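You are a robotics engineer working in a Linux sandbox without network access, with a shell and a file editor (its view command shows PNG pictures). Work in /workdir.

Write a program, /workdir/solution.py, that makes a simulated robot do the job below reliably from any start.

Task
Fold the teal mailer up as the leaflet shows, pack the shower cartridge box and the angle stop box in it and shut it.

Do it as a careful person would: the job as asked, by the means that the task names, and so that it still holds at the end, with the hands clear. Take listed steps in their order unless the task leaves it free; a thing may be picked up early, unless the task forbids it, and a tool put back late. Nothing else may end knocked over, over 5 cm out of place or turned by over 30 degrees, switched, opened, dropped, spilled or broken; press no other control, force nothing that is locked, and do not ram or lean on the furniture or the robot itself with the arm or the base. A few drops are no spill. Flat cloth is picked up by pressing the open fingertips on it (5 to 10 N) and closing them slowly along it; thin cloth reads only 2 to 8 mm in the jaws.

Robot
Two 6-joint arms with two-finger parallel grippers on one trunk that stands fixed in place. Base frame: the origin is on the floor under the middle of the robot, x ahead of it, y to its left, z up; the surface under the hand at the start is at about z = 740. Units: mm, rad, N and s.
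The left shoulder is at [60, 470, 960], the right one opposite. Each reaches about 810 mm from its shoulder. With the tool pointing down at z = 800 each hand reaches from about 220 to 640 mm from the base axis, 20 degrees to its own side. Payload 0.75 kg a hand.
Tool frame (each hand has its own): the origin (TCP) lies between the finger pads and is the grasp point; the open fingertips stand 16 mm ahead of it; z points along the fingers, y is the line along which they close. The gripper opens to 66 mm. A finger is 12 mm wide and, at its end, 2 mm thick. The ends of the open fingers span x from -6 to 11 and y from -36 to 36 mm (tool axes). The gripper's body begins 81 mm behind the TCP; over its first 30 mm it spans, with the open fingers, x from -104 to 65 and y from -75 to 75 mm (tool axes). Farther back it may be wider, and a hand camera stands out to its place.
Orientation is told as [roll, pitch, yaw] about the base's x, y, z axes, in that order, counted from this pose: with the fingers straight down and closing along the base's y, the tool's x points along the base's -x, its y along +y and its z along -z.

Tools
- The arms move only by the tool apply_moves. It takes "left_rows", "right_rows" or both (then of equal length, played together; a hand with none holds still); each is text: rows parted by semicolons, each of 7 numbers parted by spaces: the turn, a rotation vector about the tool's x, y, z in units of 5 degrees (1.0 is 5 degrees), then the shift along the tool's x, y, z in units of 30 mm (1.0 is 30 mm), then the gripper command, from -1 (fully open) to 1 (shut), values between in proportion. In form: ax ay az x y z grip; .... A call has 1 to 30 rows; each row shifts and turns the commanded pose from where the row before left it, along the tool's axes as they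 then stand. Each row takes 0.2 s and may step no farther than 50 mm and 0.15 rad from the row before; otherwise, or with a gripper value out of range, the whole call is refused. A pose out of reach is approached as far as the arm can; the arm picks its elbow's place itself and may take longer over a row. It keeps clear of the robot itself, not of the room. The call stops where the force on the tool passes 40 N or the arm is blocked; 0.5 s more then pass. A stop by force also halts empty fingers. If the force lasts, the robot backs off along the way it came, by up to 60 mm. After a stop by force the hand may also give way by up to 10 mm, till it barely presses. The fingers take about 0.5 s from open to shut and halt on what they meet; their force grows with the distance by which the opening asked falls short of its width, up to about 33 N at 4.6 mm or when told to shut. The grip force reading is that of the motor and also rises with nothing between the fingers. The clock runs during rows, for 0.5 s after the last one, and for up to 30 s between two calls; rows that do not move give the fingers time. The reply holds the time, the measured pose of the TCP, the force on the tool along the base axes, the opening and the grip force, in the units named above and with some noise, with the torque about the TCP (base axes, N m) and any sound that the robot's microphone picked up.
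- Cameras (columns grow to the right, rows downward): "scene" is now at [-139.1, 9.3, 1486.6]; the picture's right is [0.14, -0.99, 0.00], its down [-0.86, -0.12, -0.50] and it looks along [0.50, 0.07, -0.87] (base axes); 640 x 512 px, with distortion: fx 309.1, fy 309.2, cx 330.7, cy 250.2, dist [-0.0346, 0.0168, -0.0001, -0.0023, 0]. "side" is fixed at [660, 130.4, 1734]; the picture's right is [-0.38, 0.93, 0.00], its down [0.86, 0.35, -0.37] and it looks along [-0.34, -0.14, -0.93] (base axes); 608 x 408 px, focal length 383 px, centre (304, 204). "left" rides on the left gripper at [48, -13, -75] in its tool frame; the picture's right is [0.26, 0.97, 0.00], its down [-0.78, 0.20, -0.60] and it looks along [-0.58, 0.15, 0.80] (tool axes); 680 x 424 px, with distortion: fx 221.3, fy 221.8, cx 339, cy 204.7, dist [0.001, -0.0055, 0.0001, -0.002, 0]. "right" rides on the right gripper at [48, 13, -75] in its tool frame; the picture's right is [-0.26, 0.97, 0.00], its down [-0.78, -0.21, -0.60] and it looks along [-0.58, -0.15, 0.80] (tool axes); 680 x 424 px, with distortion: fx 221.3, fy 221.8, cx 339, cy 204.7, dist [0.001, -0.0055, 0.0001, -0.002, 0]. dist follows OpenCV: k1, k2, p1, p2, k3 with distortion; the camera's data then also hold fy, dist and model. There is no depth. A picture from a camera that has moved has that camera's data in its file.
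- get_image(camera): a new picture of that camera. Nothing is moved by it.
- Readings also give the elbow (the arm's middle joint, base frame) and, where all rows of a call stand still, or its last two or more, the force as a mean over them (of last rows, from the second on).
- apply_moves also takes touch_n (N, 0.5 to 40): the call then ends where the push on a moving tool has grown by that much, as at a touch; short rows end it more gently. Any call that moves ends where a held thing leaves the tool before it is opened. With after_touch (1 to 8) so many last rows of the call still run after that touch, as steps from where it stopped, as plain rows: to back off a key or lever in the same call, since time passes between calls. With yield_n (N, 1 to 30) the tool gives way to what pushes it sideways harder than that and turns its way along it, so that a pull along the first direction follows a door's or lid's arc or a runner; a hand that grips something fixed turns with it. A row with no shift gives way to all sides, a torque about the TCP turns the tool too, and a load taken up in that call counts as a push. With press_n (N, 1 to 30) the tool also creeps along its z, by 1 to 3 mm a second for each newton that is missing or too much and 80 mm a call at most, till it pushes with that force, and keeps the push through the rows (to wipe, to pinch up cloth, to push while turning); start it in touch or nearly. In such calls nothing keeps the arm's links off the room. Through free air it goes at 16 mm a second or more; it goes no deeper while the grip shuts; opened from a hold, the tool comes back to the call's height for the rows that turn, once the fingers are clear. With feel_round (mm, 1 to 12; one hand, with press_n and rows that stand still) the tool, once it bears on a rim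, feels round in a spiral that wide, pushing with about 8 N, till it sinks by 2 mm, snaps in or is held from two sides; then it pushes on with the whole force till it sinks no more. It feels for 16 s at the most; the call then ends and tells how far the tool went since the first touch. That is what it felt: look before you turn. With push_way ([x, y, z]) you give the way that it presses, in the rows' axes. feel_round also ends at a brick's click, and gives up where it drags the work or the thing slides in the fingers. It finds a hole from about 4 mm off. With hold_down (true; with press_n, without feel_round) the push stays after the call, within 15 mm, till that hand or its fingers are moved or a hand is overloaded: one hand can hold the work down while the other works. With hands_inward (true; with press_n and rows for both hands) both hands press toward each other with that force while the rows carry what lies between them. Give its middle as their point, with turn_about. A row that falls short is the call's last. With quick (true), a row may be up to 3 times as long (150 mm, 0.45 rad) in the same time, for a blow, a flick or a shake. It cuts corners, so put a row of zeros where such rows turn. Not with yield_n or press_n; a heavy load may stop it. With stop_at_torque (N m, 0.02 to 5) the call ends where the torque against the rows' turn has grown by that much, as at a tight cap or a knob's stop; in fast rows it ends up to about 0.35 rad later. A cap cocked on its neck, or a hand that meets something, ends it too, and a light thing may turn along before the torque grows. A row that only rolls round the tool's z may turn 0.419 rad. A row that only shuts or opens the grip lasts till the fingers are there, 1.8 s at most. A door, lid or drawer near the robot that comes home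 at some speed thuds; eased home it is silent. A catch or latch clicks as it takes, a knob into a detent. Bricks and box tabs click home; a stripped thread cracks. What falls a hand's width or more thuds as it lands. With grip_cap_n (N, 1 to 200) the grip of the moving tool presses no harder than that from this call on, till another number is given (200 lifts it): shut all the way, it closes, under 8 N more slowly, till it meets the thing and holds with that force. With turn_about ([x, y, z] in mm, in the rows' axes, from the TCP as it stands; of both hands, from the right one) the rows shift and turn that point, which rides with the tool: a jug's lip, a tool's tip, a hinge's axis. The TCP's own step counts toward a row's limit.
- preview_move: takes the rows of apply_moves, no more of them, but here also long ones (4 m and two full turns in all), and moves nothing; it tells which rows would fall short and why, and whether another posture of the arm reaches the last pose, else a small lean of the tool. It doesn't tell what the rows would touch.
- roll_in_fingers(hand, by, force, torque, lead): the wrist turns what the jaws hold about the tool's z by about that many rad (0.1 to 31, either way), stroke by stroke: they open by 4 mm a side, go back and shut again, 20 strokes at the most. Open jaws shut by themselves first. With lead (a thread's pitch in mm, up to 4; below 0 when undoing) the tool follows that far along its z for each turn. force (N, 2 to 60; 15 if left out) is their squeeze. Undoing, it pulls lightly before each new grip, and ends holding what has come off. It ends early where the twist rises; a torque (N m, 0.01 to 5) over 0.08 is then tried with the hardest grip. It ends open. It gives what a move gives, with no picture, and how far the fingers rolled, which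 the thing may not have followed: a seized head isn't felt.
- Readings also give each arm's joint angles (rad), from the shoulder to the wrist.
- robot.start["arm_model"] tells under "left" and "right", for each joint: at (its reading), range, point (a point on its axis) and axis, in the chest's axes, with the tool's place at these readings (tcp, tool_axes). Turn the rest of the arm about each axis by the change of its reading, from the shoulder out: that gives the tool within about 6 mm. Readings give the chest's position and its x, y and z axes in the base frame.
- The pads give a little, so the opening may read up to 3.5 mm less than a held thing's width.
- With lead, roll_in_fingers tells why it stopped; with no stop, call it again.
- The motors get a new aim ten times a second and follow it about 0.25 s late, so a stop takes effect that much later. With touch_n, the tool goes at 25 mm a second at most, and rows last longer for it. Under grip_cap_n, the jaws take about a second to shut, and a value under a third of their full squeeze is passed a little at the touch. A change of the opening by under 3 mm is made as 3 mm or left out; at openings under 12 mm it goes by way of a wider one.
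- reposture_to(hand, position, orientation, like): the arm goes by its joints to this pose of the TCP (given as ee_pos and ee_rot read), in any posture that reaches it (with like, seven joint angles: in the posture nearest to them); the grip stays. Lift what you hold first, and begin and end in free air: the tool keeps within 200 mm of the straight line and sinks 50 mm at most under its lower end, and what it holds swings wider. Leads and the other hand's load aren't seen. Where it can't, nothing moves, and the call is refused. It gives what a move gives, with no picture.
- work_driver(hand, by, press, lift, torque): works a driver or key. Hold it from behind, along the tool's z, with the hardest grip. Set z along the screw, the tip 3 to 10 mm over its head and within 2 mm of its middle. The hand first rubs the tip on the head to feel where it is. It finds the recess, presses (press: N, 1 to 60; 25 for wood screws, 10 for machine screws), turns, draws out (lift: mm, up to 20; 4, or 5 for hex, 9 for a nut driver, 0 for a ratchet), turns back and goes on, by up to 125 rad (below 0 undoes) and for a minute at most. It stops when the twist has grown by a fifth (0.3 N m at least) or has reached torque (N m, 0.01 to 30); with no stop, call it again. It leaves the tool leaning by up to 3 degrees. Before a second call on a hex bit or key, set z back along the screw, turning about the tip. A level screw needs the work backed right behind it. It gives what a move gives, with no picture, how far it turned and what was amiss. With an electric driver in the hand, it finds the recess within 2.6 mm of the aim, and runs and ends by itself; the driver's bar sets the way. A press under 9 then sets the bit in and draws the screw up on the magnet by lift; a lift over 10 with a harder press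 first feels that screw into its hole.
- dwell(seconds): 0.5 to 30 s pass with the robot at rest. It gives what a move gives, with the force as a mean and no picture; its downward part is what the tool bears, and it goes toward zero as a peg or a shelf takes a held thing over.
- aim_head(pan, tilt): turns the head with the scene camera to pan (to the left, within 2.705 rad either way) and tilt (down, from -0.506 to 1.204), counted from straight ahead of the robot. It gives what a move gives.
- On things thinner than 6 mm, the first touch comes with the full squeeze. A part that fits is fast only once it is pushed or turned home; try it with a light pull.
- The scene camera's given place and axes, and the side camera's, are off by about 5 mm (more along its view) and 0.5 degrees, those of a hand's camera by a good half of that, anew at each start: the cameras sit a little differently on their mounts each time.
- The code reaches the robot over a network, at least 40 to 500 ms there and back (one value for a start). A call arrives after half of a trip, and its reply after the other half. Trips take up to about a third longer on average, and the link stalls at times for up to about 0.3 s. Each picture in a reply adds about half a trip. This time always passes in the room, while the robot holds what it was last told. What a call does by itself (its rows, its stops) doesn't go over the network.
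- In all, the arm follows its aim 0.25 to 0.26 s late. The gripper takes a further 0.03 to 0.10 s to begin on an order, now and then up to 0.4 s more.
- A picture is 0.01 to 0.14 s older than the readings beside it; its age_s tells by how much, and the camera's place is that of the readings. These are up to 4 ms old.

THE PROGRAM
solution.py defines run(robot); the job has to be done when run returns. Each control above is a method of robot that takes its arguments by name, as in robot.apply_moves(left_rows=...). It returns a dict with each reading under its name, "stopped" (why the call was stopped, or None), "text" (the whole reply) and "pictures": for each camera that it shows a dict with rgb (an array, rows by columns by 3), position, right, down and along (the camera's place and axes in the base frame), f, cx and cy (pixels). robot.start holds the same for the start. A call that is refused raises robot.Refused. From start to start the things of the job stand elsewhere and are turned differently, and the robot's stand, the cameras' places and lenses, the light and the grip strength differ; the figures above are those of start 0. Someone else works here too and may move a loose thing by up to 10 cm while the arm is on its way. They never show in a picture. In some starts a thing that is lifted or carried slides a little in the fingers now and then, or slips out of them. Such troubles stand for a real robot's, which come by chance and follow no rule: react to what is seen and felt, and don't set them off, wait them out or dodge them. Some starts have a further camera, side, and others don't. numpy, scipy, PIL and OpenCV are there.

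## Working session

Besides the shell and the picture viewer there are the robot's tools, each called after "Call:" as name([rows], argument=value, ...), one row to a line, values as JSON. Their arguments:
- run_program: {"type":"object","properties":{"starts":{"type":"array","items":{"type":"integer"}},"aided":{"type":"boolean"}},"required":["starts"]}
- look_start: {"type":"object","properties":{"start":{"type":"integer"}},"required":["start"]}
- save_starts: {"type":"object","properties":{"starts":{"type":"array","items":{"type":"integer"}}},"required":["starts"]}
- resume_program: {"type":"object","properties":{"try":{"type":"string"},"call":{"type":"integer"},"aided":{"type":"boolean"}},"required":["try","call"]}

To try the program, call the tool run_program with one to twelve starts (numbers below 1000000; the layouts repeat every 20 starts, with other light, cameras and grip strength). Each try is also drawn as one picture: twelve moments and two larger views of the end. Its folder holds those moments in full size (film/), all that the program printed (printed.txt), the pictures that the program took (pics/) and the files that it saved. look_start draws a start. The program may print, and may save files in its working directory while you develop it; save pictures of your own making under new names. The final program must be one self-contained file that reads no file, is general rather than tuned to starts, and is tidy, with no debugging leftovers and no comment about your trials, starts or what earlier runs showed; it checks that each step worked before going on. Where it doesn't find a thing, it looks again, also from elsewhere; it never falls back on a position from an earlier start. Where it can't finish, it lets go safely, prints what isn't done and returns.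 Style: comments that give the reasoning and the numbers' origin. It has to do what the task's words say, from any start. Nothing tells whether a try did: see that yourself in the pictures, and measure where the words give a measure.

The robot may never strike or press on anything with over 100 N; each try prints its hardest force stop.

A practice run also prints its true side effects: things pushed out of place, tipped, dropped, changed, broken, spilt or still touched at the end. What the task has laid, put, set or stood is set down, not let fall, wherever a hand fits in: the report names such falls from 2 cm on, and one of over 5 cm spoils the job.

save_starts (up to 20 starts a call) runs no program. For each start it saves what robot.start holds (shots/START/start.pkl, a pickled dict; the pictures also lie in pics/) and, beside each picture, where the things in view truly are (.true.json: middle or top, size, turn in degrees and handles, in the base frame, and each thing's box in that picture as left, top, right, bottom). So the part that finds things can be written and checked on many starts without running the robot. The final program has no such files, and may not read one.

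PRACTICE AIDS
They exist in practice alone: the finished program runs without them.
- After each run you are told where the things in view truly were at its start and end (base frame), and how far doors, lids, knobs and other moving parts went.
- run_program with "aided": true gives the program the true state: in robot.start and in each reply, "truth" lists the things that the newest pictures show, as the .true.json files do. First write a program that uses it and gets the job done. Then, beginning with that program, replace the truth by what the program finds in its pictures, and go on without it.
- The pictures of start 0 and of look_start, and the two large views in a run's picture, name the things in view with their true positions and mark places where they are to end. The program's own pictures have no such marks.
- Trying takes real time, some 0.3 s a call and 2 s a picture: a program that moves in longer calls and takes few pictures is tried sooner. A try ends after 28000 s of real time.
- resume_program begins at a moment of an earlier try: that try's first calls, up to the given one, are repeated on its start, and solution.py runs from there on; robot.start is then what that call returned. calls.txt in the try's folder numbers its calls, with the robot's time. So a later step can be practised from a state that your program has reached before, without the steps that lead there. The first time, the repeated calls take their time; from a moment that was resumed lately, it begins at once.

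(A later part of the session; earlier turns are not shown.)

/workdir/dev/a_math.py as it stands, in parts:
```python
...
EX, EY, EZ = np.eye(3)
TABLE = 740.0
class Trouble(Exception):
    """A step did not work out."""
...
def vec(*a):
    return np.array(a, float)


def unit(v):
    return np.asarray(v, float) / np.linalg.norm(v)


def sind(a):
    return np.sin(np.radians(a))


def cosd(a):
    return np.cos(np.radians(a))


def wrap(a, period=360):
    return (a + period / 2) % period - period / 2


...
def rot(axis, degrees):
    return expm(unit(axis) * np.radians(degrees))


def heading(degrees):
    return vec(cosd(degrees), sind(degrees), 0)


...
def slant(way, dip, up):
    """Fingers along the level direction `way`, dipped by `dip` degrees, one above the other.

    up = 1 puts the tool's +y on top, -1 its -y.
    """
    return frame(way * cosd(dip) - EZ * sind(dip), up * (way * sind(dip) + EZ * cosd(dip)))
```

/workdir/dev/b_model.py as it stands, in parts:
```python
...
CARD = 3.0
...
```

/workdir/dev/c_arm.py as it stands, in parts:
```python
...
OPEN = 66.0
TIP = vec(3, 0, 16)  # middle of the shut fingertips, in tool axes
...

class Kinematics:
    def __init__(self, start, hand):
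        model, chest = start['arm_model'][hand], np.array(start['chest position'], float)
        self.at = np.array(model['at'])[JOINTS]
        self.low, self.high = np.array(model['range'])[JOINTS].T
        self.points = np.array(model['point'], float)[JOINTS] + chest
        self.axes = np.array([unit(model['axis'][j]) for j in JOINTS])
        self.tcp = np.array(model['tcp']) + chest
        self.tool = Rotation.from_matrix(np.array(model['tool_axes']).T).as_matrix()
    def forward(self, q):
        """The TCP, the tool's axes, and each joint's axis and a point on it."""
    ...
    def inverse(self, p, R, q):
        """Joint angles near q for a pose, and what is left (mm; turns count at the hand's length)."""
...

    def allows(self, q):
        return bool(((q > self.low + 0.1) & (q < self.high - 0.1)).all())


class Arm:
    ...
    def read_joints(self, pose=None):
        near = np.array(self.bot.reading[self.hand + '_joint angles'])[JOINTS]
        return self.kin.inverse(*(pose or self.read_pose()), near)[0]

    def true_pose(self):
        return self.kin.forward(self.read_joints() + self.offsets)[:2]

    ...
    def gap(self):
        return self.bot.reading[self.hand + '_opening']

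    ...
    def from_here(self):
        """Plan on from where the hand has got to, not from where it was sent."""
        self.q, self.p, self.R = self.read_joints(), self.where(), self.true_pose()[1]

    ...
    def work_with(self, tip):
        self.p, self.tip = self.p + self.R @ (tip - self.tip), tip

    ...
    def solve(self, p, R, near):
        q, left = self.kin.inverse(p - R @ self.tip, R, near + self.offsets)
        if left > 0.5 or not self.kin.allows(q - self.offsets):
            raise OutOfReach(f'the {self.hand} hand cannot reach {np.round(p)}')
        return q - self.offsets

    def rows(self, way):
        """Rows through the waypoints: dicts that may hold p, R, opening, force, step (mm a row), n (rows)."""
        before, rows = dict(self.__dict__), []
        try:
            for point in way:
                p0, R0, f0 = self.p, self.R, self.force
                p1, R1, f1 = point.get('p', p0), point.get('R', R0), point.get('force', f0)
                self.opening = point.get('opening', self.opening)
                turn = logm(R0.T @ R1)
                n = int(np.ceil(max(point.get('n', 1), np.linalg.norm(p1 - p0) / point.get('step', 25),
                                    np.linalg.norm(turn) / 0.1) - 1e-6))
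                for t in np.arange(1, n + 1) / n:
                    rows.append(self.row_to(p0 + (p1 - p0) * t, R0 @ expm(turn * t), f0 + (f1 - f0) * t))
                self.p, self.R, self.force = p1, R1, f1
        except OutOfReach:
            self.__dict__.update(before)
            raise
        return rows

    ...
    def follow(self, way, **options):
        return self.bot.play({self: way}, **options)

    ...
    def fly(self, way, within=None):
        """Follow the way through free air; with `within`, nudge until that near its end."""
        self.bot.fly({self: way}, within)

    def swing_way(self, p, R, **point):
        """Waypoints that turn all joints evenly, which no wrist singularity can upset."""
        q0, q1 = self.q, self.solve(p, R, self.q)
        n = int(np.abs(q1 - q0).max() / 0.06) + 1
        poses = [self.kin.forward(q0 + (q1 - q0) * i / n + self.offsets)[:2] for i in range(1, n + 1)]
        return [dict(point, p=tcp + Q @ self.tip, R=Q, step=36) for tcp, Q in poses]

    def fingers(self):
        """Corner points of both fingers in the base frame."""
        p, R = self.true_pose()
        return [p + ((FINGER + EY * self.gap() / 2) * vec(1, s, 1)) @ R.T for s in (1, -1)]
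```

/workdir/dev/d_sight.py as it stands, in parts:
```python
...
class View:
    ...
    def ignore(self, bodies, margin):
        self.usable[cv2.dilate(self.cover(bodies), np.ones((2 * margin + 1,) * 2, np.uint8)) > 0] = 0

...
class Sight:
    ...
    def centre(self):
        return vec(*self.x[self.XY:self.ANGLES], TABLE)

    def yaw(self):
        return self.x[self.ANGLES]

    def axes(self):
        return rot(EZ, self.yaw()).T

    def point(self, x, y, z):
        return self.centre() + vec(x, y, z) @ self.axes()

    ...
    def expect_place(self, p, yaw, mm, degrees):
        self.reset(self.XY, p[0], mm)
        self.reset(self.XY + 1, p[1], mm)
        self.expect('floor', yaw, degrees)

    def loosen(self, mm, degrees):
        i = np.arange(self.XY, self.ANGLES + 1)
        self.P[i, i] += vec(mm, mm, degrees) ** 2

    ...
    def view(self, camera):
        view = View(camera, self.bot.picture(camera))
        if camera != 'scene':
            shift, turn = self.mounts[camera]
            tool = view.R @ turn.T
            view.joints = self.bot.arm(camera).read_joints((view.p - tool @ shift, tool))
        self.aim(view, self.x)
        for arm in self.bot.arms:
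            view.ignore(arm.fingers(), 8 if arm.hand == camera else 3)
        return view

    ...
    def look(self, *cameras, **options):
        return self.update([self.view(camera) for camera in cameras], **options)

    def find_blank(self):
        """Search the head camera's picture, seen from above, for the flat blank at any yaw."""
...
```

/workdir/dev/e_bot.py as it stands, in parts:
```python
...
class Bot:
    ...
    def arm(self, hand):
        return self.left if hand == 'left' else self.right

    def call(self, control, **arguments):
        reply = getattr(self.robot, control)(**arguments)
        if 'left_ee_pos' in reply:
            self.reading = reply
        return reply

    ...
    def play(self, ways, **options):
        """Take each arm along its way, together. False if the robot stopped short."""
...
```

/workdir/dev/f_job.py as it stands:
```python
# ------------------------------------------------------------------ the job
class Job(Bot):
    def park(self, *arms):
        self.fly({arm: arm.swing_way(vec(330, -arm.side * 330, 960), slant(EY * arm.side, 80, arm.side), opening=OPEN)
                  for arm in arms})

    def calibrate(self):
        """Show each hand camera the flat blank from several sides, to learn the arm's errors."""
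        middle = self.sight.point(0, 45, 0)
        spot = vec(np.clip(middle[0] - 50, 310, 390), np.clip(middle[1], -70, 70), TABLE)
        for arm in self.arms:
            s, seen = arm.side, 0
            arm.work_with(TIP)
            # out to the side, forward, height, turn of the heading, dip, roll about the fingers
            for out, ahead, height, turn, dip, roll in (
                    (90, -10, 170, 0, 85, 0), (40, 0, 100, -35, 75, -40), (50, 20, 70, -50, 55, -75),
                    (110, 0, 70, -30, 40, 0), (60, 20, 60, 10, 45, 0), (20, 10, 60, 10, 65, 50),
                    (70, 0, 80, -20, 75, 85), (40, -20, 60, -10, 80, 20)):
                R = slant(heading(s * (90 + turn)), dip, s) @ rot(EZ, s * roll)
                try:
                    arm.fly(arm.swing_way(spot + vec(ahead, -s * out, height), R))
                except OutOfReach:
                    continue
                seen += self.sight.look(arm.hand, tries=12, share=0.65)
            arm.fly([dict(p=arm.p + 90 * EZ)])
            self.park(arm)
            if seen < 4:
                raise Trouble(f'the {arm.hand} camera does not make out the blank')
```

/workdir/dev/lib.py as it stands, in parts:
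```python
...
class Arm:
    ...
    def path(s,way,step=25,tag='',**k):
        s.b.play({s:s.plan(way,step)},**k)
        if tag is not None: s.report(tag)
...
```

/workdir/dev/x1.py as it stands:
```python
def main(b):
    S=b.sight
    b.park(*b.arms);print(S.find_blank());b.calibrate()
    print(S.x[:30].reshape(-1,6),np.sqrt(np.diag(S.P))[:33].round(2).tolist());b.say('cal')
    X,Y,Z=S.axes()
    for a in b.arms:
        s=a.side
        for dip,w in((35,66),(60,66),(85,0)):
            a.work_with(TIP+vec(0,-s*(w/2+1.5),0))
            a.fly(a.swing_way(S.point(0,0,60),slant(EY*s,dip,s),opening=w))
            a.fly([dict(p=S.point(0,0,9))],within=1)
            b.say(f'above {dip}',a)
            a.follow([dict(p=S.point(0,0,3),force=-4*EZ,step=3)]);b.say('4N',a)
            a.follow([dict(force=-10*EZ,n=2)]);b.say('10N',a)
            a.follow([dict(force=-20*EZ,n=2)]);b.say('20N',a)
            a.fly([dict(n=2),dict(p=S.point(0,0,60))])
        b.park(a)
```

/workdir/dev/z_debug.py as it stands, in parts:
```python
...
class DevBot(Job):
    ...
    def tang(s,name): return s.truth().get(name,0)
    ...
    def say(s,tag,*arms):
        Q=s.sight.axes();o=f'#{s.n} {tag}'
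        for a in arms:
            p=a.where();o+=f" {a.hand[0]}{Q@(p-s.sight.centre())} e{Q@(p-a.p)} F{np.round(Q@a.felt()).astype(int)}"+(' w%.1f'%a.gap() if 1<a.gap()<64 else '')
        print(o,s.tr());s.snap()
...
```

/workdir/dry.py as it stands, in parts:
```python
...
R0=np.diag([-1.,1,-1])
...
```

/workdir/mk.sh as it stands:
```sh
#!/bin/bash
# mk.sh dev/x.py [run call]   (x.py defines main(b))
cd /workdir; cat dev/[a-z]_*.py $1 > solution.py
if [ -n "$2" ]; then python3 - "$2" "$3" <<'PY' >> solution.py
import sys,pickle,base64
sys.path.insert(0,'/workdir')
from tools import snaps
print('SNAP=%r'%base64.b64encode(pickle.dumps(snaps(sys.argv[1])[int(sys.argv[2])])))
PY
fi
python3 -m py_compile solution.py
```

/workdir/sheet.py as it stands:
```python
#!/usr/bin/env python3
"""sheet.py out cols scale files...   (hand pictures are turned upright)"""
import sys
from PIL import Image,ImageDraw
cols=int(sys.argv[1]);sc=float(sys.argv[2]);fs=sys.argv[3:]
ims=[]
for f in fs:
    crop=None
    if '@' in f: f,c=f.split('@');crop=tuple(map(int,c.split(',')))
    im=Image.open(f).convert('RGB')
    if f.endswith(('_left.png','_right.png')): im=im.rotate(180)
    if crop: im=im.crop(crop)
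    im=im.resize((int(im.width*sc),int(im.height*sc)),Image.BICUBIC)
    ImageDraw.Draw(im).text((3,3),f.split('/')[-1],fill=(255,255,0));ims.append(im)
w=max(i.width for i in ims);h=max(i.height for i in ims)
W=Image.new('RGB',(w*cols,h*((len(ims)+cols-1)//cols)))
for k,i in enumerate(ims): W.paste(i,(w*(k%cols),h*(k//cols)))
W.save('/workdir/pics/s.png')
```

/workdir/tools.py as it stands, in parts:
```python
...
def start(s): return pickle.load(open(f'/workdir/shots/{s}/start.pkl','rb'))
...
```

```bash
cd /workdir; python3 - <<'E'
s=open('dev/c_arm.py').read()
s=s.replace('''    def allows(self, q):''','''    def posture(self, p, R):
        """The one posture used for a pose: elbow up, wrist bent downward."""
        q = self.inverse(p, R, self.at)[0]
        if q[4] < 0:
            q[3:] = q[3] + np.pi, -q[4], q[5] + np.pi
        return wrap(q, 2 * np.pi)

    def allows(self, q):''')
s=s.replace("q0, q1 = self.q, self.solve(p, R, self.q)","q0, q1 = self.q, self.solve(p, R, self.kin.posture(p - R @ self.tip, R) - self.offsets)")
open('dev/c_arm.py','w').write(s)
E
cat > /tmp/tab.py <<'E'
import sys;sys.path.insert(0,'/workdir')
from tools import *
for f in 'a_math b_model c_arm'.split(): exec(open(f'/workdir/dev/{f}.py').read())
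k=Kinematics(start(6),'left')
for P in [(390,200,745),(390,100,745),(390,0,745),(340,0,745),(390,60,860)]:
  print(P)
  for hd in (-130,-110,-90,-70,-50,-20,0):
    o=''
    for dip in (0,25,35,45,60,75,90):
        R=slant(heading(hd),dip,-1);p=vec(*P)-R@TIP;q=k.posture(p,R);e=k.inverse(p,R,q)[1]
        o+='  %4d %3d %4d'%tuple(np.degrees(q[3:])) if e<.5 and q[2]>.15 else '      --      '
    print('%5d'%hd,o)
E
python3 /tmp/tab.py
```

```text
(390, 200, 745)
 -130     67 105  -56    55  84  -55    50  76  -52    45  68  -48    35  56  -38    20  48  -22     0  44    0
 -110     80  93  -68    71  71  -61    66  62  -55    60  54  -47    45  44  -30    22  40   -5     0  44   19
  -90     99  88  -81    94  62  -72    90  52  -64    82  42  -52    57  32  -23    23  33   13     0  44   38
  -70    124  92  -94   125  61  -85   123  47  -77   115  34  -65    75  19  -21    19  26   37     0  44   58
  -50    157 103  -95   160  67  -90   159  49  -87   156  31  -81   110   7  -34     8  21   69     0  44   78
  -20   -142  99  -82  -146  65  -89  -145  48  -95  -140  32 -103   -94  12 -153   -14  22  124     0  44  108
    0   -113  90  -89  -112  61  -99  -109  48 -106  -101  36 -119   -68  24 -157   -22  28  153     0  43  128
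(390, 100, 745)
 -130     78 101  -47    62  82  -45    56  74  -41    48  67  -36    35  59  -25    18  54   -9     0  55    8
 -110     92  88  -62    79  66  -53    72  58  -46    63  51  -36    42  44  -15    19  46    9     0  55   28
  -90    114  84  -77   106  56  -66    98  45  -57    85  36  -41    50  30   -4    17  38   30     0  54   47
  -70    142  87  -88   140  54  -80   135  39  -73   121  25  -57    55  16   11    11  32   56     0  54   67
  -50    176  92  -90   176  55  -89   175  38  -88   173  21  -86    14   5   72     1  30   86     0  54   87
  -20   -133  86  -93  -129  54 -102  -123  41 -111  -109  28 -127   -55  20  175   -13  33  132     0  54  117
    0   -106  85 -106   -97  59 -116   -90  49 -125   -78  40 -139   -49  34 -171   -18  40  156     0  54  137
(390, 0, 745)
 -130     86  96  -27    66  81  -30    57  75  -27    48  70  -21    33  66  -10    16  66    3     0  72   14
 -110    100  81  -53    83  61  -42    73  54  -33    60  49  -20    36  49    2    15  56   22     0  72   34
  -90    124  76  -71   111  48  -57    98  38  -44    78  31  -22    37  33   18    12  49   43     0  71   54
  -70    155  76  -83   148  43  -76   139  28  -66   112  15  -38    27  20   47     6  44   68     0  71   74
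  -50   -172  77  -91  -170  42  -93  -167  26  -97  -153  10 -111    -9  16  104    -1  42   96     0  71   94
  -20   -125  76 -107  -112  48 -121  -100  38 -134   -79  30 -156   -38  32  161   -12  48  135     0  70  124
    0   -101  81 -125   -84  61 -136   -74  53 -145   -61  48 -158   -37  47  178   -15  55  157     0  70  144
(340, 0, 745)
 -130     87  92  -44    69  74  -39    61  68  -34    52  62  -26    35  57  -11    17  58    4     0  65   19
 -110    104  81  -62    90  58  -50    80  50  -40    67  44  -26    40  42    0    16  49   24     0  64   38
  -90    130  79  -77   121  49  -66   110  37  -54    90  28  -33    42  27   17    12  42   47     0  64   58
  -70    161  82  -87   158  47  -82   153  31  -76   136  15  -58    27  15   51     5  38   73     0  64   78
  -50   -165  82  -92  -162  47  -95  -159  31 -100  -144  15 -115   -23  14  122    -4  38  102     0  64   98
  -20   -119  79 -107  -108  52 -119   -97  42 -130   -80  34 -149   -42  32  171   -14  44  142     0  63  128
    0    -96  85 -123   -81  64 -133   -72  57 -141   -61  51 -152   -39  47 -174   -17  52  164     0  63  149
(390, 60, 860)
 -130     82  99  -38    63  85  -31    55  80  -27    46  76  -21    31  72  -11    15  72    0     0  75   11
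 -110     95  85  -52    76  66  -37    66  61  -27    54  57  -16    33  57    2    15  64   19     0  75   30
  -90    117  77  -67    98  50  -46    83  42  -30    63  38  -10    32  43   21    12  57   40     0  75   50
  -70    147  75  -80   133  38  -64   115  25  -44    74  19   -3    23  31   48     6  52   65     0  75   70
  -50   -178  76  -90  -177  34  -91  -176  16  -92   -44   1  135    -1  25   91     0  50   91     0  74   90
  -20   -129  76 -106  -111  45 -126   -94  35 -144   -68  30 -171   -30  37  149   -10  54  129     0  74  120
    0   -103  81 -120   -84  59 -138   -72  53 -150   -58  49 -165   -34  51  170   -14  60  152     0  74  140
```

```bash
cd /workdir; python3 - <<'E'
s=open('dev/f_job.py').read()
a=s.index("                    (90, -10");b=s.index("                R = slant(heading")
s=s[:a]+"""                    (90, -10, 150, 0, 85, 0), (60, 0, 80, -45, 80, -30), (60, 20, 70, 0, 55, -60),
                    (110, 0, 70, 0, 40, 0), (50, 30, 60, 20, 45, 0), (30, 10, 60, 10, 65, 50),
                    (80, 0, 70, -10, 75, 85), (60, -20, 120, 0, 70, 10)):
"""+s[b:]
s=s.replace("            arm.fly([dict(p=arm.p + 90 * EZ)])\n","")
open('dev/f_job.py','w').write(s)
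E
./mk.sh dev/x1.py; for s in 6 5 7 14; do python3 dry.py $s; done
```

```text
dry ok ['TROUBLE the left hand cannot reach [391. -81. 800.]', 'END 49 M=(391 -81 741 y-11 t0)']
dry ok ['TROUBLE the left hand cannot reach [402. -22. 746.]', 'END 51 M=(402 -22 741 y-88 t0)']
dry ok ['TROUBLE the left hand cannot reach [490.  40. 800.]', 'END 49 M=(490 40 741 y88 t0)']
dry ok ['TROUBLE the right hand cannot reach [356. 101. 800.]', 'END 68 M=(356 101 741 y138 t0)']REFUSED 43 [ 0.9 -0.3  0.2 -0.4 -1.5 -0.5 -1. ]
REFUSED 49 [ 1.  -0.5  0.1 -0.3 -1.2 -1.1 -1. ]
REFUSED 62 [-0.9 -0.3 -0.2 -0.3  1.6 -0.5 -1. ]
REFUSED 68 [-1.  -0.4 -0.1 -0.3  1.3 -1.1 -1. ]
```

```bash
cd /workdir; python3 - <<'E'
s=open('dev/c_arm.py').read()
s=s.replace("""                n = int(np.ceil(max(point.get('n', 1), np.linalg.norm(p1 - p0) / point.get('step', 25),
                                    np.linalg.norm(turn) / 0.1) - 1e-6))""","""                # A row may carry the TCP 50 mm and 0.15 rad; the rest is room for the corrections.
                n = int(np.ceil(max(point.get('n', 1), np.linalg.norm(p1 - p0) / point.get('step', 25),
                                    np.linalg.norm(p1 - p0 - (R1 - R0) @ self.tip) / 34,
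                                    np.linalg.norm(turn) / 0.1) - 1e-6))""")
s=s.replace("R=Q, step=36)","R=Q, step=40)").replace("/ 0.06) + 1","/ 0.055) + 1")
open('dev/c_arm.py','w').write(s)
E
sed -i 's/(85,0)/(72,0)/; s/S.point(0,0,/S.point(s*30,-25,/g' dev/x1.py
./mk.sh dev/x1.py; for s in 5 25; do python3 dry.py 5; done
```

```text
dry ok ['END 75 M=(402 -22 741 y-88 t0)']
dry ok ['END 75 M=(402 -22 741 y-88 t0)']
```

Call:
run_program(starts=[5], aided=true)

```text
start 5: the program ran to its end; ended at 190 s after 92 calls; force stops 0; side effects: none; picture: runs/014_start5/film.png
truly, at the start (base frame, mm): teal mailer middle [402.0, -22.0, 741.0], turned -88.0 degrees; shower cartridge box middle [488.0, 238.0, 757.0], turned -36.0 degrees; teal mailer inside top [406.0, -22.0, 743.0], turned -88.0 degrees; angle stop box middle [405.0, -358.0, 756.0], turned 173.0 degrees; teal mailer right inner wall middle [407.0, -198.0, 741.0], turned to 0.0 degrees (shut 90.0, open 0.0); teal mailer left front ear middle [323.0, 88.0, 741.0], turned to -0.0 degrees (shut 90.0, open 0.0); teal mailer right wall top middle [406.0, -170.0, 741.0], turned to -0.0 degrees (shut 90.0, open 0.0); teal mailer right outer wall middle [405.0, -141.0, 741.0], turned to -0.0 degrees (shut 90.0, open 0.0); teal mailer right front ear middle [330.0, -137.0, 741.0], turned to -0.0 degrees (shut 90.0, open 0.0); teal mailer left wall top middle [398.0, 126.0, 741.0], turned to -0.0 degrees (shut 90.0, open 0.0); teal mailer left inner wall middle [397.0, 154.0, 741.0], turned to 0.0 degrees (shut 90.0, open 0.0); teal mailer left outer wall middle [398.0, 97.0, 741.0], turned to -0.0 degrees (shut 90.0, open 0.0); teal mailer right back ear middle [481.0,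 -132.0, 741.0], turned to 0.0 degrees (shut 90.0, open 0.0); teal mailer front wall middle [325.0, -24.0, 741.0], turned to 0.0 degrees (shut 90.0, open 0.0); teal mailer left back ear middle [474.0, 92.0, 741.0], turned to 0.0 degrees (shut 90.0, open 0.0); teal mailer right lid wing middle [558.0, -118.0, 741.0], turned to 0.0 degrees (shut 90.0, open 0.0)
truly, at the end (base frame, mm): teal mailer middle [407.0, -22.0, 742.0], turned -88.0 degrees; shower cartridge box middle [488.0, 238.0, 757.0], turned -36.0 degrees; teal mailer inside top [411.0, -22.0, 743.0], turned -88.0 degrees; angle stop box middle [405.0, -358.0, 756.0], turned 173.0 degrees; teal mailer right inner wall middle [412.0, -198.0, 742.0], turned to 0.4 degrees (shut 90.0, open 0.0); teal mailer right wall top middle [411.0, -170.0, 742.0], turned to 0.1 degrees (shut 90.0, open 0.0); teal mailer left inner wall middle [401.0, 153.0, 744.0], turned to 1.3 degrees (shut 90.0, open 0.0); teal mailer right front ear middle [334.0, -137.0, 742.0], turned to 0.8 degrees (shut 90.0, open 0.0); teal mailer right outer wall middle [410.0, -141.0, 742.0], turned to 0.4 degrees (shut 90.0, open 0.0); teal mailer left wall top middle [402.0, 125.0, 742.0], turned to 1.2 degrees (shut 90.0, open 0.0); teal mailer left front ear middle [328.0, 88.0, 742.0], turned to 0.9 degrees (shut 90.0, open 0.0); teal mailer left outer wall middle [403.0, 97.0, 742.0], turned to 0.6 degrees (shut 90.0, open 0.0); teal mailer right back ear middle [485.0, -132.0, 742.0], turned to 0.0 degrees (shut 90.0, open 0.0); turned post middle [430.0, -635.0, 805.0], turned -90.0 degrees; teal mailer left back ear middle [479.0, 92.0, 742.0], turned to 1.0 degrees (shut 90.0, open 0.0); ball finial middle [310.0, -640.0, 762.0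], turned -90.0 degrees
truly, parts that move: teal mailer right inner wall turns from 90 (shut) to 0 (open) degrees: 0 at the start, 0 to 1.1 on the way, 0.4 at the end; teal mailer left front ear turns from 90 (shut) to 0 (open) degrees: -0 at the start, -0 to 0.9 on the way, 0.9 at the end; teal mailer right wall top turns from 90 (shut) to 0 (open) degrees: -0 at the start, -0 to 3.1 on the way, 0.1 at the end; teal mailer right outer wall turns from 90 (shut) to 0 (open) degrees: -0 at the start, -0.7 to 5.2 on the way, 0.4 at the end; teal mailer right front ear turns from 90 (shut) to 0 (open) degrees: -0 at the start, -0 to 1.2 on the way, 0.8 at the end; teal mailer left wall top turns from 90 (shut) to 0 (open) degrees: -0 at the start, -0 to 2.8 on the way, 1.2 at the end; teal mailer left inner wall turns from 90 (shut) to 0 (open) degrees: 0 at the start, 0 to 1.3 on the way, 1.3 at the end; teal mailer left outer wall turns from 90 (shut) to 0 (open) degrees: -0 at the start, -0.7 to 4.8 on the way, 0.6 at the end
5.2 0.7 -0.1)
   see#27 r 163 0.89 d(3.2 -0.6 -0.3)
   see#29 r 236 0.92 d(2.1 -1.2 -0.4)
   see#31 r 145 0.88 d(1.5 -1.4 -0.5)
   see#33 r 160 0.92 d(1.5 -1.3 -0.5)
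   see#35 r 99 0.89 d(1.4 -1.1 -0.6)
   see#37 r 266 0.98 d(1.5 -0.9 -0.6)
[[-0.6 -0.1 -0.1  2.3 -0.6  1.5]
 [-4.6  1.3 -1.3 -0.  -0.1 -0. ]
 [-1.9 -0.5  0.4  4.8  0.6  2.4]
 [ 1.3 -1.  -2.9 -0.3 -0.2  0.1]
 [-3.7 -2.7  2.5 -0.2  0.  -0.7]] [0.07, 0.11, 0.14, 0.04, 0.05, 0.31, 0.32, 0.41, 0.53, 0.07, 0.07, 0.3, 0.07, 0.11, 0.15, 0.04, 0.05, 0.31, 0.31, 0.42, 0.53, 0.07, 0.07, 0.3, 2.53, 4.32, 3.16, 0.24, 0.21, 0.18, 0.68, 0.68, 0.09]
#38 cal M=(402 -22 741 y-88 t0)
#43 above 35 l[-29.2 -27.    7.4] e[ 0.8 -2.  -1.6] F[ 2  3 -3] 
#44 4N l[-29.3 -24.9   2.8] e[ 0.7  0.1 -0.2] F[-5 -3  9] M=(403 -24 741 y-88 t0)
#45 10N l[-29.5 -24.7   2.3] e[ 0.5  0.3 -0.7] F[ 3  1 11] 
#46 20N l[-30.3 -24.8   1.4] e[-0.3  0.2 -1.6] F[ 2  2 22] w63.4 
#52 above 60 l[-30.3 -24.7   7.8] e[-0.3  0.3 -1.2] F[ 6  3 -3] rr=1 fer=1 ol=1 M=(403 -20 742 y-88 t0)
#53 4N l[-30.1 -25.1   2.5] e[-0.1 -0.1 -0.5] F[-6 -5  9] M=(404 -21 741 y-88 t0)
#54 10N l[-30.3 -24.8   2.1] e[-0.3  0.2 -0.9] F[-1  0 16] 
#55 20N l[-31.1 -25.    1.8] e[-1.1  0.  -1.2] F[-1 -1 23] 
#61 above 72 l[-31.  -26.2   6.8] e[-1.  -1.2 -2.2] F[ 4  3 -2] M=(404 -21 742 y-88 t0)
#62 4N l[-31.1 -27.4   2.2] e[-1.1 -2.4 -0.8] F[-6 -5  8] M=(404 -21 741 y-88 t0)
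#63 10N l[-31.1 -27.3   2.1] e[-1.1 -2.3 -0.9] F[-2 -1 16] 
#64 20N l[-31.2 -27.2   2.2] e[-1.2 -2.2 -0.8] F[ 1 -1 25] 
#69 above 35 r[ 29.7 -24.7   8.9] e[-0.3  0.3 -0.1] F[-1  1  2] ir=1 M=(404 -21 742 y-88 t0)
#70 4N r[ 30.5 -23.9   2.6] e[ 0.5  1.1 -0.4] F[ 5 -4  9] M=(405 -21 741 y-88 t0)
#71 10N r[ 30.5 -23.7   2.1] e[ 0.5  1.3 -0.9] F[-2  2 14] M=(405 -20 741 y-88 t0)
#72 20N r[ 31.1 -23.8   1.3] e[ 1.1  1.2 -1.7] F[-2  1 22] w63.4 
#78 above 60 r[ 29.5 -25.5   8.5] e[-0.5 -0.5 -0.5] F[-4  4 -3] ir=0 fel=1 rr=0 rl=1 bel=1 M=(405 -24 742 y-88 t0)
#79 4N r[ 30.9 -25.9   2.1] e[ 0.9 -0.9 -0.9] F[ 3 -2  8] M=(406 -23 741 y-88 t0)
#80 10N r[ 31.  -25.9   1.9] e[ 1.  -0.9 -1.1] F[ 1 -1 14] 
#81 20N r[ 31.5 -26.    1.6] e[ 1.5 -1.  -1.4] F[ 0  1 22] 
#87 above 72 r[ 30.1 -26.4   7.7] e[ 0.1 -1.4 -1.3] F[-1 -1 -3] M=(406 -23 742 y-88 t0)
#88 4N r[ 30.  -25.5   2.1] e[ 0.  -0.5 -0.9] F[ 5 -4 10] M=(406 -22 741 y-88 t0)
#89 10N r[ 29.9 -25.6   1.9] e[-0.1 -0.6 -1.1] F[ 1 -2 15] 
#90 20N r[ 29.7 -25.4   2. ] e[-0.3 -0.4 -1. ] F[-1  1 27] 
END 92 fel=1 fer=1 rl=1 il=1 ol=1 bel=1 M=(407 -22 742 y-88 t0)
```

```bash
cd /workdir; head -14 runs/014_start5/printed.txt; ls runs/014_start5 | head -30 | tr '\n' ' '; python3 sheet.py 3 0.7 $(ls runs/014_start5/o*.jpg | sed -n '1p;2p;4p;6p;7p;12p')
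```

```text
   see#2 s 616 1.00 d(5.4 8.5 0.2)
True
   see#4 l 275 0.99 d(3.6 2.4 -0.0)
   see#6 l 178 0.98 d(4.4 2.5 -0.1)
   see#9 l 159 0.87 d(4.0 1.3 0.0)
   see#11 l 238 0.94 d(5.1 0.8 -0.0)
   see#13 l 157 0.96 d(5.0 0.9 -0.0)
   see#15 l 149 0.90 d(5.3 1.0 -0.1)
   see#17 l 87 0.84 d(5.3 0.9 -0.0)
   see#19 l 263 0.97 d(5.4 0.8 -0.0)
   see#22 r 287 0.99 d(5.3 0.8 -0.0)
   see#24 r 172 0.95 d(5.2 0.7 -0.1)
   see#27 r 163 0.89 d(3.2 -0.6 -0.3)
   see#29 r 236 0.92 d(2.1 -1.2 -0.4)
calls.txt film film.png o002_scene.jpg o004_left.jpg o006_left.jpg o009_left.jpg o011_left.jpg o013_left.jpg o015_left.jpg o017_left.jpg o019_left.jpg o022_right.jpg o024_right.jpg o027_right.jpg o029_right.jpg o031_right.jpg o033_right.jpg o035_right.jpg o037_right.jpg pics printed.txt solution.py state.pkl v002_scene.pkl v004_left.pkl v006_left.pkl v009_left.pkl v011_left.pkl v013_left.pkl 
```

View /workdir/pics/s.png

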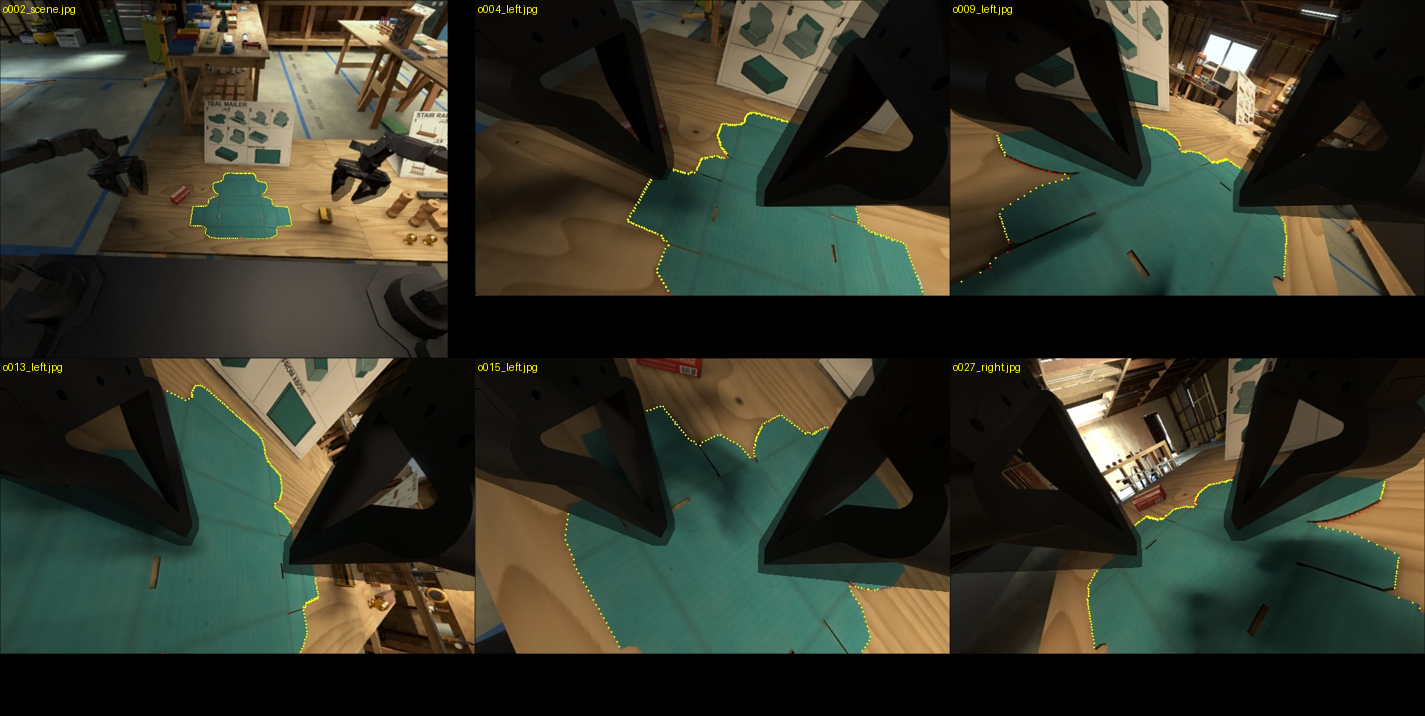

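```bash
cd /workdir; cat >> dev/f_job.py <<'E'
    def hold(self, arm, spot, way, dip=45, push=18):
        """Pin the card to the table with the shut fingertips."""
        arm.work_with(TIP - EY * arm.side * 2)
        arm.fly(arm.swing_way(spot + 70 * EZ, slant(way, dip, arm.side), opening=0))
        arm.fly([dict(p=spot + 7 * EZ)], within=2)
        arm.follow([dict(p=spot, force=-2 * EZ, step=4), dict(force=-push * EZ, n=2)])

E
cat > dev/x2.py <<'E'
def main(b):
    S=b.sight;L,R=b.arms
    if b.n==0:
        b.S['verbose']=0
        b.park(*b.arms);S.find_blank();b.calibrate();S.look('scene');b.say('cal')
        X,Y,Z=S.axes()
        b.hold(L,S.point(-50,-35,3),-Y,40);b.say('hold',L)
    X,Y,Z=S.axes();a=R;s=1
    a.fly(a.swing_way(S.point(45,-130,70),slant(Y,60,s)))
    for dip,w,N in [(30,66,6),(60,66,6),(80,66,4),(80,66,7),(80,66,12),(70,0,7),(85,0,7)]:
        a.work_with(TIP+EY*s*(-w/2 if w else 2.5));h=(2 if w else 5)*cosd(dip)
        a.fly([dict(p=S.point(45,-118,30),R=slant(Y,dip,s),opening=w)])
        S.loosen(2,1);S.look('right');X,Y,Z=S.axes()
        a.fly([dict(p=S.point(45,-109,h+4))],within=1.2)
        a.follow([dict(p=S.point(45,-108,h),force=-2*Z,step=3),dict(p=S.point(45,-102,h),force=-2*Z+2*Y,step=3),dict(force=N*Y-Z,n=2)]);b.say(f'== {dip} {w} {N}',a)
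        def arc(t): return dict(p=S.point(45,-51.5-50.5*cosd(t)+(h-1.5)*sind(t),h+50.5*sind(t)),force=N*(Y*cosd(t)-Z*sind(t))+min(3.5,t/5)*(Z*cosd(t)+Y*sind(t)))
        a.follow([arc(t) for t in(4,9,15)]);b.say('up',a)
        o=[]
        for i in range(6):
            if b.tang('front')<3: break
            b.call('dwell',seconds=[.5,.5,1,1,2,4][i]);o.append(b.tang('front'))
        print(o)
        a.from_here();a.follow([dict(force=0*Z),dict(p=a.p-Y*20,step=10)])
E
./mk.sh dev/x2.py; python3 dry.py 6
```

```text
dry ok ['END 84 M=(391 -81 741 y-11 t0)']
```

Call:
run_program(starts=[6], aided=true)

```text
start 6: the program ran to its end; ended at 175 s after 101 calls; force stops 0; side effects: return box is still touched; return box back is still touched; picture: runs/015_start6/film.png
truly, at the start (base frame, mm): teal mailer middle [391.0, -81.0, 741.0], turned -11.0 degrees; shower cartridge box middle [489.0, 262.0, 757.0], turned -20.0 degrees; teal mailer inside top [392.0, -77.0, 743.0], turned -11.0 degrees; angle stop box middle [365.0, -397.0, 756.0], turned -121.0 degrees; teal mailer left lid wing middle [322.0, 89.0, 741.0], turned to 0.0 degrees (shut 90.0, open 0.0); teal mailer lid middle [420.0, 69.0, 741.0], turned to -0.0 degrees (shut 90.0, open 0.0); teal mailer left back ear middle [295.0, 15.0, 741.0], turned to 0.0 degrees (shut 90.0, open 0.0); teal mailer tuck flap middle [434.0, 139.0, 741.0], turned to -0.0 degrees (shut 90.0, open 0.0); teal mailer back wall middle [406.0, -5.0, 741.0], turned to -0.0 degrees (shut 90.0, open 0.0); teal mailer left outer wall middle [274.0, -58.0, 741.0], turned to -0.0 degrees (shut 90.0, open 0.0); teal mailer left wall top middle [246.0, -53.0, 741.0], turned to -0.0 degrees (shut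 90.0, open 0.0); teal mailer right lid wing middle [519.0, 51.0, 741.0], turned to 0.0 degrees (shut 90.0, open 0.0); teal mailer left inner wall middle [219.0, -48.0, 741.0], turned to -0.0 degrees (shut 90.0, open 0.0); teal mailer right back ear middle [516.0, -27.0, 741.0], turned to 0.0 degrees (shut 90.0, open 0.0); teal mailer left front ear middle [267.0, -134.0, 741.0], turned to -0.0 degrees (shut 90.0, open 0.0); teal mailer front wall middle [377.0, -156.0, 741.0], turned to 0.0 degrees (shut 90.0, open 0.0)
truly, at the end (base frame, mm): teal mailer middle [388.0, -71.0, 741.0], turned -4.0 degrees; shower cartridge box middle [489.0, 262.0, 757.0], turned -20.0 degrees; teal mailer inside top [389.0, -67.0, 743.0], turned -4.0 degrees; angle stop box middle [365.0, -397.0, 756.0], turned -121.0 degrees; teal mailer front wall middle [383.0, -147.0, 742.0], turned to 0.1 degrees (shut 90.0, open 0.0); teal mailer left outer wall middle [270.0, -61.0, 742.0], turned to 0.0 degrees (shut 90.0, open 0.0); teal mailer left front ear middle [271.0, -137.0, 742.0], turned to 0.0 degrees (shut 90.0, open 0.0); teal mailer right front ear middle [494.0, -155.0, 742.0], turned to 0.0 degrees (shut 90.0, open 0.0); teal mailer left wall top middle [241.0, -59.0, 742.0], turned to -0.0 degrees (shut 90.0, open 0.0); teal mailer back wall middle [394.0, 6.0, 741.0], turned to -0.0 degrees (shut 90.0, open 0.0); teal mailer left back ear middle [282.0, 13.0, 742.0], turned to 0.0 degrees (shut 90.0, open 0.0); teal mailer left inner wall middle [213.0, -57.0, 742.0], turned to -0.0 degrees (shut 90.0, open 0.0); teal mailer right outer wall middle [507.0, -80.0, 742.0], turned to 0.1 degrees (shut 90.0, open 0.0); teal mailer right wall top middle [536.0, -82.0, 742.0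], turned to -0.0 degrees (shut 90.0, open 0.0); teal mailer right inner wall middle [564.0, -84.0, 742.0], turned to -0.0 degrees (shut 90.0, open 0.0); teal mailer lid middle [400.0, 81.0, 741.0], turned to 0.0 degrees (shut 90.0, open 0.0)
truly, parts that move: teal mailer left lid wing turns from 90 (shut) to 0 (open) degrees: 0 at the start, 0 to 0 on the way, 0 at the end; teal mailer lid turns from 90 (shut) to 0 (open) degrees: -0 at the start, -0 to -0 on the way, 0 at the end; teal mailer left back ear turns from 90 (shut) to 0 (open) degrees: 0 at the start, 0 to 0 on the way, 0 at the end; teal mailer tuck flap turns from 90 (shut) to 0 (open) degrees: -0 at the start, -0 to -0 on the way, -0 at the end; teal mailer back wall turns from 90 (shut) to 0 (open) degrees: -0 at the start, -0 to -0 on the way, -0 at the end; teal mailer left outer wall turns from 90 (shut) to 0 (open) degrees: -0 at the start, -0 to -0 on the way, 0 at the end; teal mailer left wall top turns from 90 (shut) to 0 (open) degrees: -0 at the start, -0 to -0 on the way, -0 at the end; teal mailer right lid wing turns from 90 (shut) to 0 (open) degrees: 0 at the start, 0 to 0 on the way, 0 at the end
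#39 cal M=(391 -81 741 y-11 t0)
#43 hold l[-48.4 -35.6   1.9] e[ 1.6 -0.6 -1.1] F[ 1 -3 20] 
#48 == 30 66 6 r[  46.8 -102.1    3.2] e[ 1.8 -0.1  1.5] F[-3 -7  1] M=(391 -80 741 y-11 t0)
#49 up r[ 38.2 -91.5  15.7] e[-6.8  8.8  0.9] F[ 2  1 -4] 
[]
#55 == 60 66 6 r[  45.5 -100.     2.5] e[0.5 2.  1.5] F[-1 -7  0] M=(391 -79 741 y-10 t0)
#56 up r[ 42.5 -94.8  15.1] e[-2.5  5.6  1. ] F[ 0  0 -4] 
[]
#63 == 80 66 4 r[  46.1 -101.9    1.1] e[1.1 0.1 0.7] F[-4 -8  0] 
#64 up r[ 42.5 -91.2  15.3] e[-2.5  9.4  1.9] F[-1  0 -3] front=1 M=(391 -78 741 y-9 t0)
[]
#72 == 80 66 7 r[ 45.6 -99.    2.9] e[0.6 3.  2.6] F[-3 -9 -1] front=0 M=(390 -76 741 y-8 t0)
#73 up r[ 40.4 -87.1  18.3] e[-4.6 13.5  4.9] F[-1 -1 -3] 
[]
#80 == 80 66 12 r[ 45.2 -95.2   4.4] e[0.2 6.8 4. ] F[ 1 -9 -3] front=1 M=(389 -71 741 y-5 t0)
#81 up r[ 45.2 -92.5  13.4] e[0.2 8.1 0. ] F[ 3 -6 -6] front=11 M=(388 -71 741 y-5 t0)
[11.6, 12.0, 12.5, 13.0, 13.6, 0.1]
   see#90 r 7 0.08 d(1.4 -7.7 -4.1)
#93 == 70 0 7 r[ 42.  -93.1   3.1] e[-3.   8.9  1.4] F[ 0 -3  0] front=0 M=(388 -71 741 y-4 t0)
#94 up r[ 39.1 -84.4  18.4] e[-5.9 15.8  3.6] F[-1 -1 -3] 
[]
   see#97 r 3 0.05 d(1.2 -7.5 -4.2)
#99 == 85 0 7 r[ 42.5 -93.2   3. ] e[-2.5  8.8  2.5] F[ 0 -5  0] 
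#100 up r[ 40.9 -84.4  18.3] e[-4.1 16.2  4.8] F[ 0  0 -2] 
[]
END 101 M=(388 -71 741 y-4 t0)
```

```bash
cd /workdir
python3 - <<'E'
s=open('dev/c_arm.py').read()
s=s.replace('''class Kinematics:''','''

def block(xs, ys, zs):
    return np.array([(x, y, z) for x in xs for y in ys for z in zs], float)


# The gripper's body is a cross of the fingers' rail and the camera bracket, then comes the wrist.
BODY = [block((-22, 22), (-75, 75), (-120, -81)), block((-104, 65), (-25, 25), (-140, -65)),
        block((-35, 35), (-35, 35), (-230, -110))]


class Kinematics:''').replace("float)\n\n\n\n\ndef block","float)\n\n\ndef block")
s=s.rstrip()+'''

    def links(self):
        """Rough convex bodies of the gripper's body, the forearm and the upper arm."""
        p, R, _, points = self.kin.forward(self.read_joints() + self.offsets)
        cube = block(*[(-32, 32)] * 3)
        return [p + part @ R.T for part in BODY] + [np.r_[points[i] + cube, points[j] + cube] for i, j in ((1, 2), (2, 4))]

'''
open('dev/c_arm.py','w').write(s)
s=open('dev/d_sight.py').read()
s=s.replace("view.ignore(arm.fingers(), 8 if arm.hand == camera else 3)","view.ignore(*((arm.fingers(), 8) if arm.hand == camera else (arm.fingers() + arm.links(), 3)))")
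open('dev/d_sight.py','w').write(s)
s=open('dev/f_job.py').read()
s=s[:s.index("    def hold(")]+'''    def touch_down(self, spots, push):
        """Set shut fingertips on the card; spots gives each arm its place and tool axes."""
        for arm in spots:
            arm.work_with(TIP - EY * arm.side * 2)
        self.fly({arm: arm.swing_way(p + 60 * EZ, R, opening=0) for arm, (p, R) in spots.items()})
        self.fly({arm: [dict(p=p + 7 * EZ)] for arm, (p, _) in spots.items()}, within=2)
        self.play({arm: [dict(p=p, force=-2 * EZ, step=4), dict(force=-push * EZ, n=2)] for arm, (p, _) in spots.items()})

    def lift_off(self, *arms, by=60):
        self.fly({arm: [dict(n=2), dict(p=arm.p + 8 * EZ, step=4), dict(p=arm.p + by * EZ)] for arm in arms})

    def drag_blank(self, place, yaw):
        """Slide and turn the flat blank under the fingertips, which grip it better than the table does."""
        sight = self.sight
        goal = place + rot(EZ, yaw) @ HUB
        for _ in range(9):
            hub, left = sight.point(*HUB), wrap(yaw - sight.yaw())
            if abs(left) < 5 and np.linalg.norm(hub - goal) < 12:
                return
            shift = (goal if abs(left) <= 60 else TURNING_SPOT) - hub
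            # One finger only shifts the blank; it takes two, well apart, to turn it.
            far = np.linalg.norm(shift) > 60
            arms = [self.left if hub[1] > goal[1] else self.right] if far else self.arms
            turn = 0 if far else np.clip(left, -60, 60)

            def spot(arm, t):
                return hub + shift * t - arm.side * 80 * heading(90 + turn * (t - 0.5)) + CARD * EZ

            self.touch_down({arm: (spot(arm, 0), slant(EY * arm.side, 50, arm.side)) for arm in arms}, 7)
            steps = np.linspace(0, 1, 2 + int(max(np.linalg.norm(shift) / 14, abs(turn) / 7)))
            self.play({arm: [dict(p=spot(arm, t), force=-7 * EZ + 2 * unit(spot(arm, t + 0.01) - spot(arm, t)))
                             for t in steps[1:]] for arm in arms})
            self.say('drag',*arms)
            self.lift_off(*arms)
            sight.expect_place(hub + shift - rot(EZ, sight.yaw() + turn) @ HUB, sight.yaw() + turn, 12, 6)
            if not sight.look('scene', *(arm.hand for arm in arms), tries=8):
                self.park(*self.arms)
                sight.find_blank()
        raise Trouble('the blank does not follow the fingers')

    def pinch_up_front(self, arm, cap=10, push=16, up=48):
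        """Start the front wall's fold with one hand: a finger pins the floor, the other lifts the edge."""
        sight, s = self.sight, arm.side
        X, Y, Z = sight.axes()
        along = 45 * -np.sign(X[0])
        arm.work_with(TIP - EY * s * 33)
        arm.fly(arm.swing_way(sight.point(along, -43, 45), slant(-Y, 92, s), opening=64))
        sight.look(arm.hand)
        X, Y, Z = sight.axes()
        arm.fly([dict(p=sight.point(along, -43, 8), R=slant(-Y, 92, s))], within=1.2)
        arm.follow([dict(p=sight.point(along, -43, CARD), force=-2 * Z, step=3), dict(force=-push * Z, n=2)])
        self.say('down', arm);print(np.degrees(np.arctan2(-arm.true_pose()[1][2,2],-arm.true_pose()[1][:,2]@Y)))
        arm.follow([dict(opening=45, n=4)], grip_cap_n=cap)
        self.say('shut', arm);print(self.reading[arm.hand+'_finger_force'])
        arm.work_with(TIP - EY * s * (arm.gap() / 2 + 1))
        for u in (up/3,up*2/3,up):
            arm.follow([dict(R=slant(-Y, 92 - u, s))])
            self.say('tilt', arm)
        arm.follow([dict(opening=OPEN, n=2)], grip_cap_n=200)
        self.say('open', arm)
        self.lift_off(arm, by=50)
        self.say('off', arm)

'''
s=s.replace("class Job(Bot):","""HUB = vec(0, 45, 0)  # the flat blank fits in a circle of 218 mm about this point of it
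TURNING_SPOT = vec(378, -40, TABLE)  # that circle clears the leaflet and both boxes here


class Job(Bot):""")
open('dev/f_job.py','w').write(s)
E
cat > dev/x3.py <<'E'
def main(b):
    S=b.sight;L,R=b.arms
    if b.n==0:
        b.S['verbose']=0
        b.park(*b.arms);S.find_blank();b.calibrate();b.say('cal')
        b.S['verbose']=1
        b.drag_blank(vec(385,-15,TABLE),180)
        b.park(L);b.say('parked')
    b.pinch_up_front(R)
E
./mk.sh dev/x3.py; for s in 6 5 7 14 0 3; do python3 dry.py $s; done
```

```text
dry ok ['TROUBLE the right hand cannot reach [340.  28. 785.]', 'END 62 M=(391 -81 741 y-11 t0)']
dry ok ['TROUBLE the right hand cannot reach [340.  28. 785.]', 'END 61 M=(402 -22 741 y-88 t0)']
dry ok ['TROUBLE the right hand cannot reach [340.  28. 785.]', 'END 61 M=(490 40 741 y88 t0)']
dry ok ['TROUBLE the right hand cannot reach [340.  28. 785.]', 'END 54 M=(356 101 741 y138 t0)']
dry ok ['TROUBLE the right hand cannot reach [340.  28. 785.]', 'END 53 M=(404 -1 741 y-122 t0)']
dry ok ['TROUBLE the right hand cannot reach [340.  28. 785.]', 'END 63 M=(358 -99 741 y19 t0)']
```

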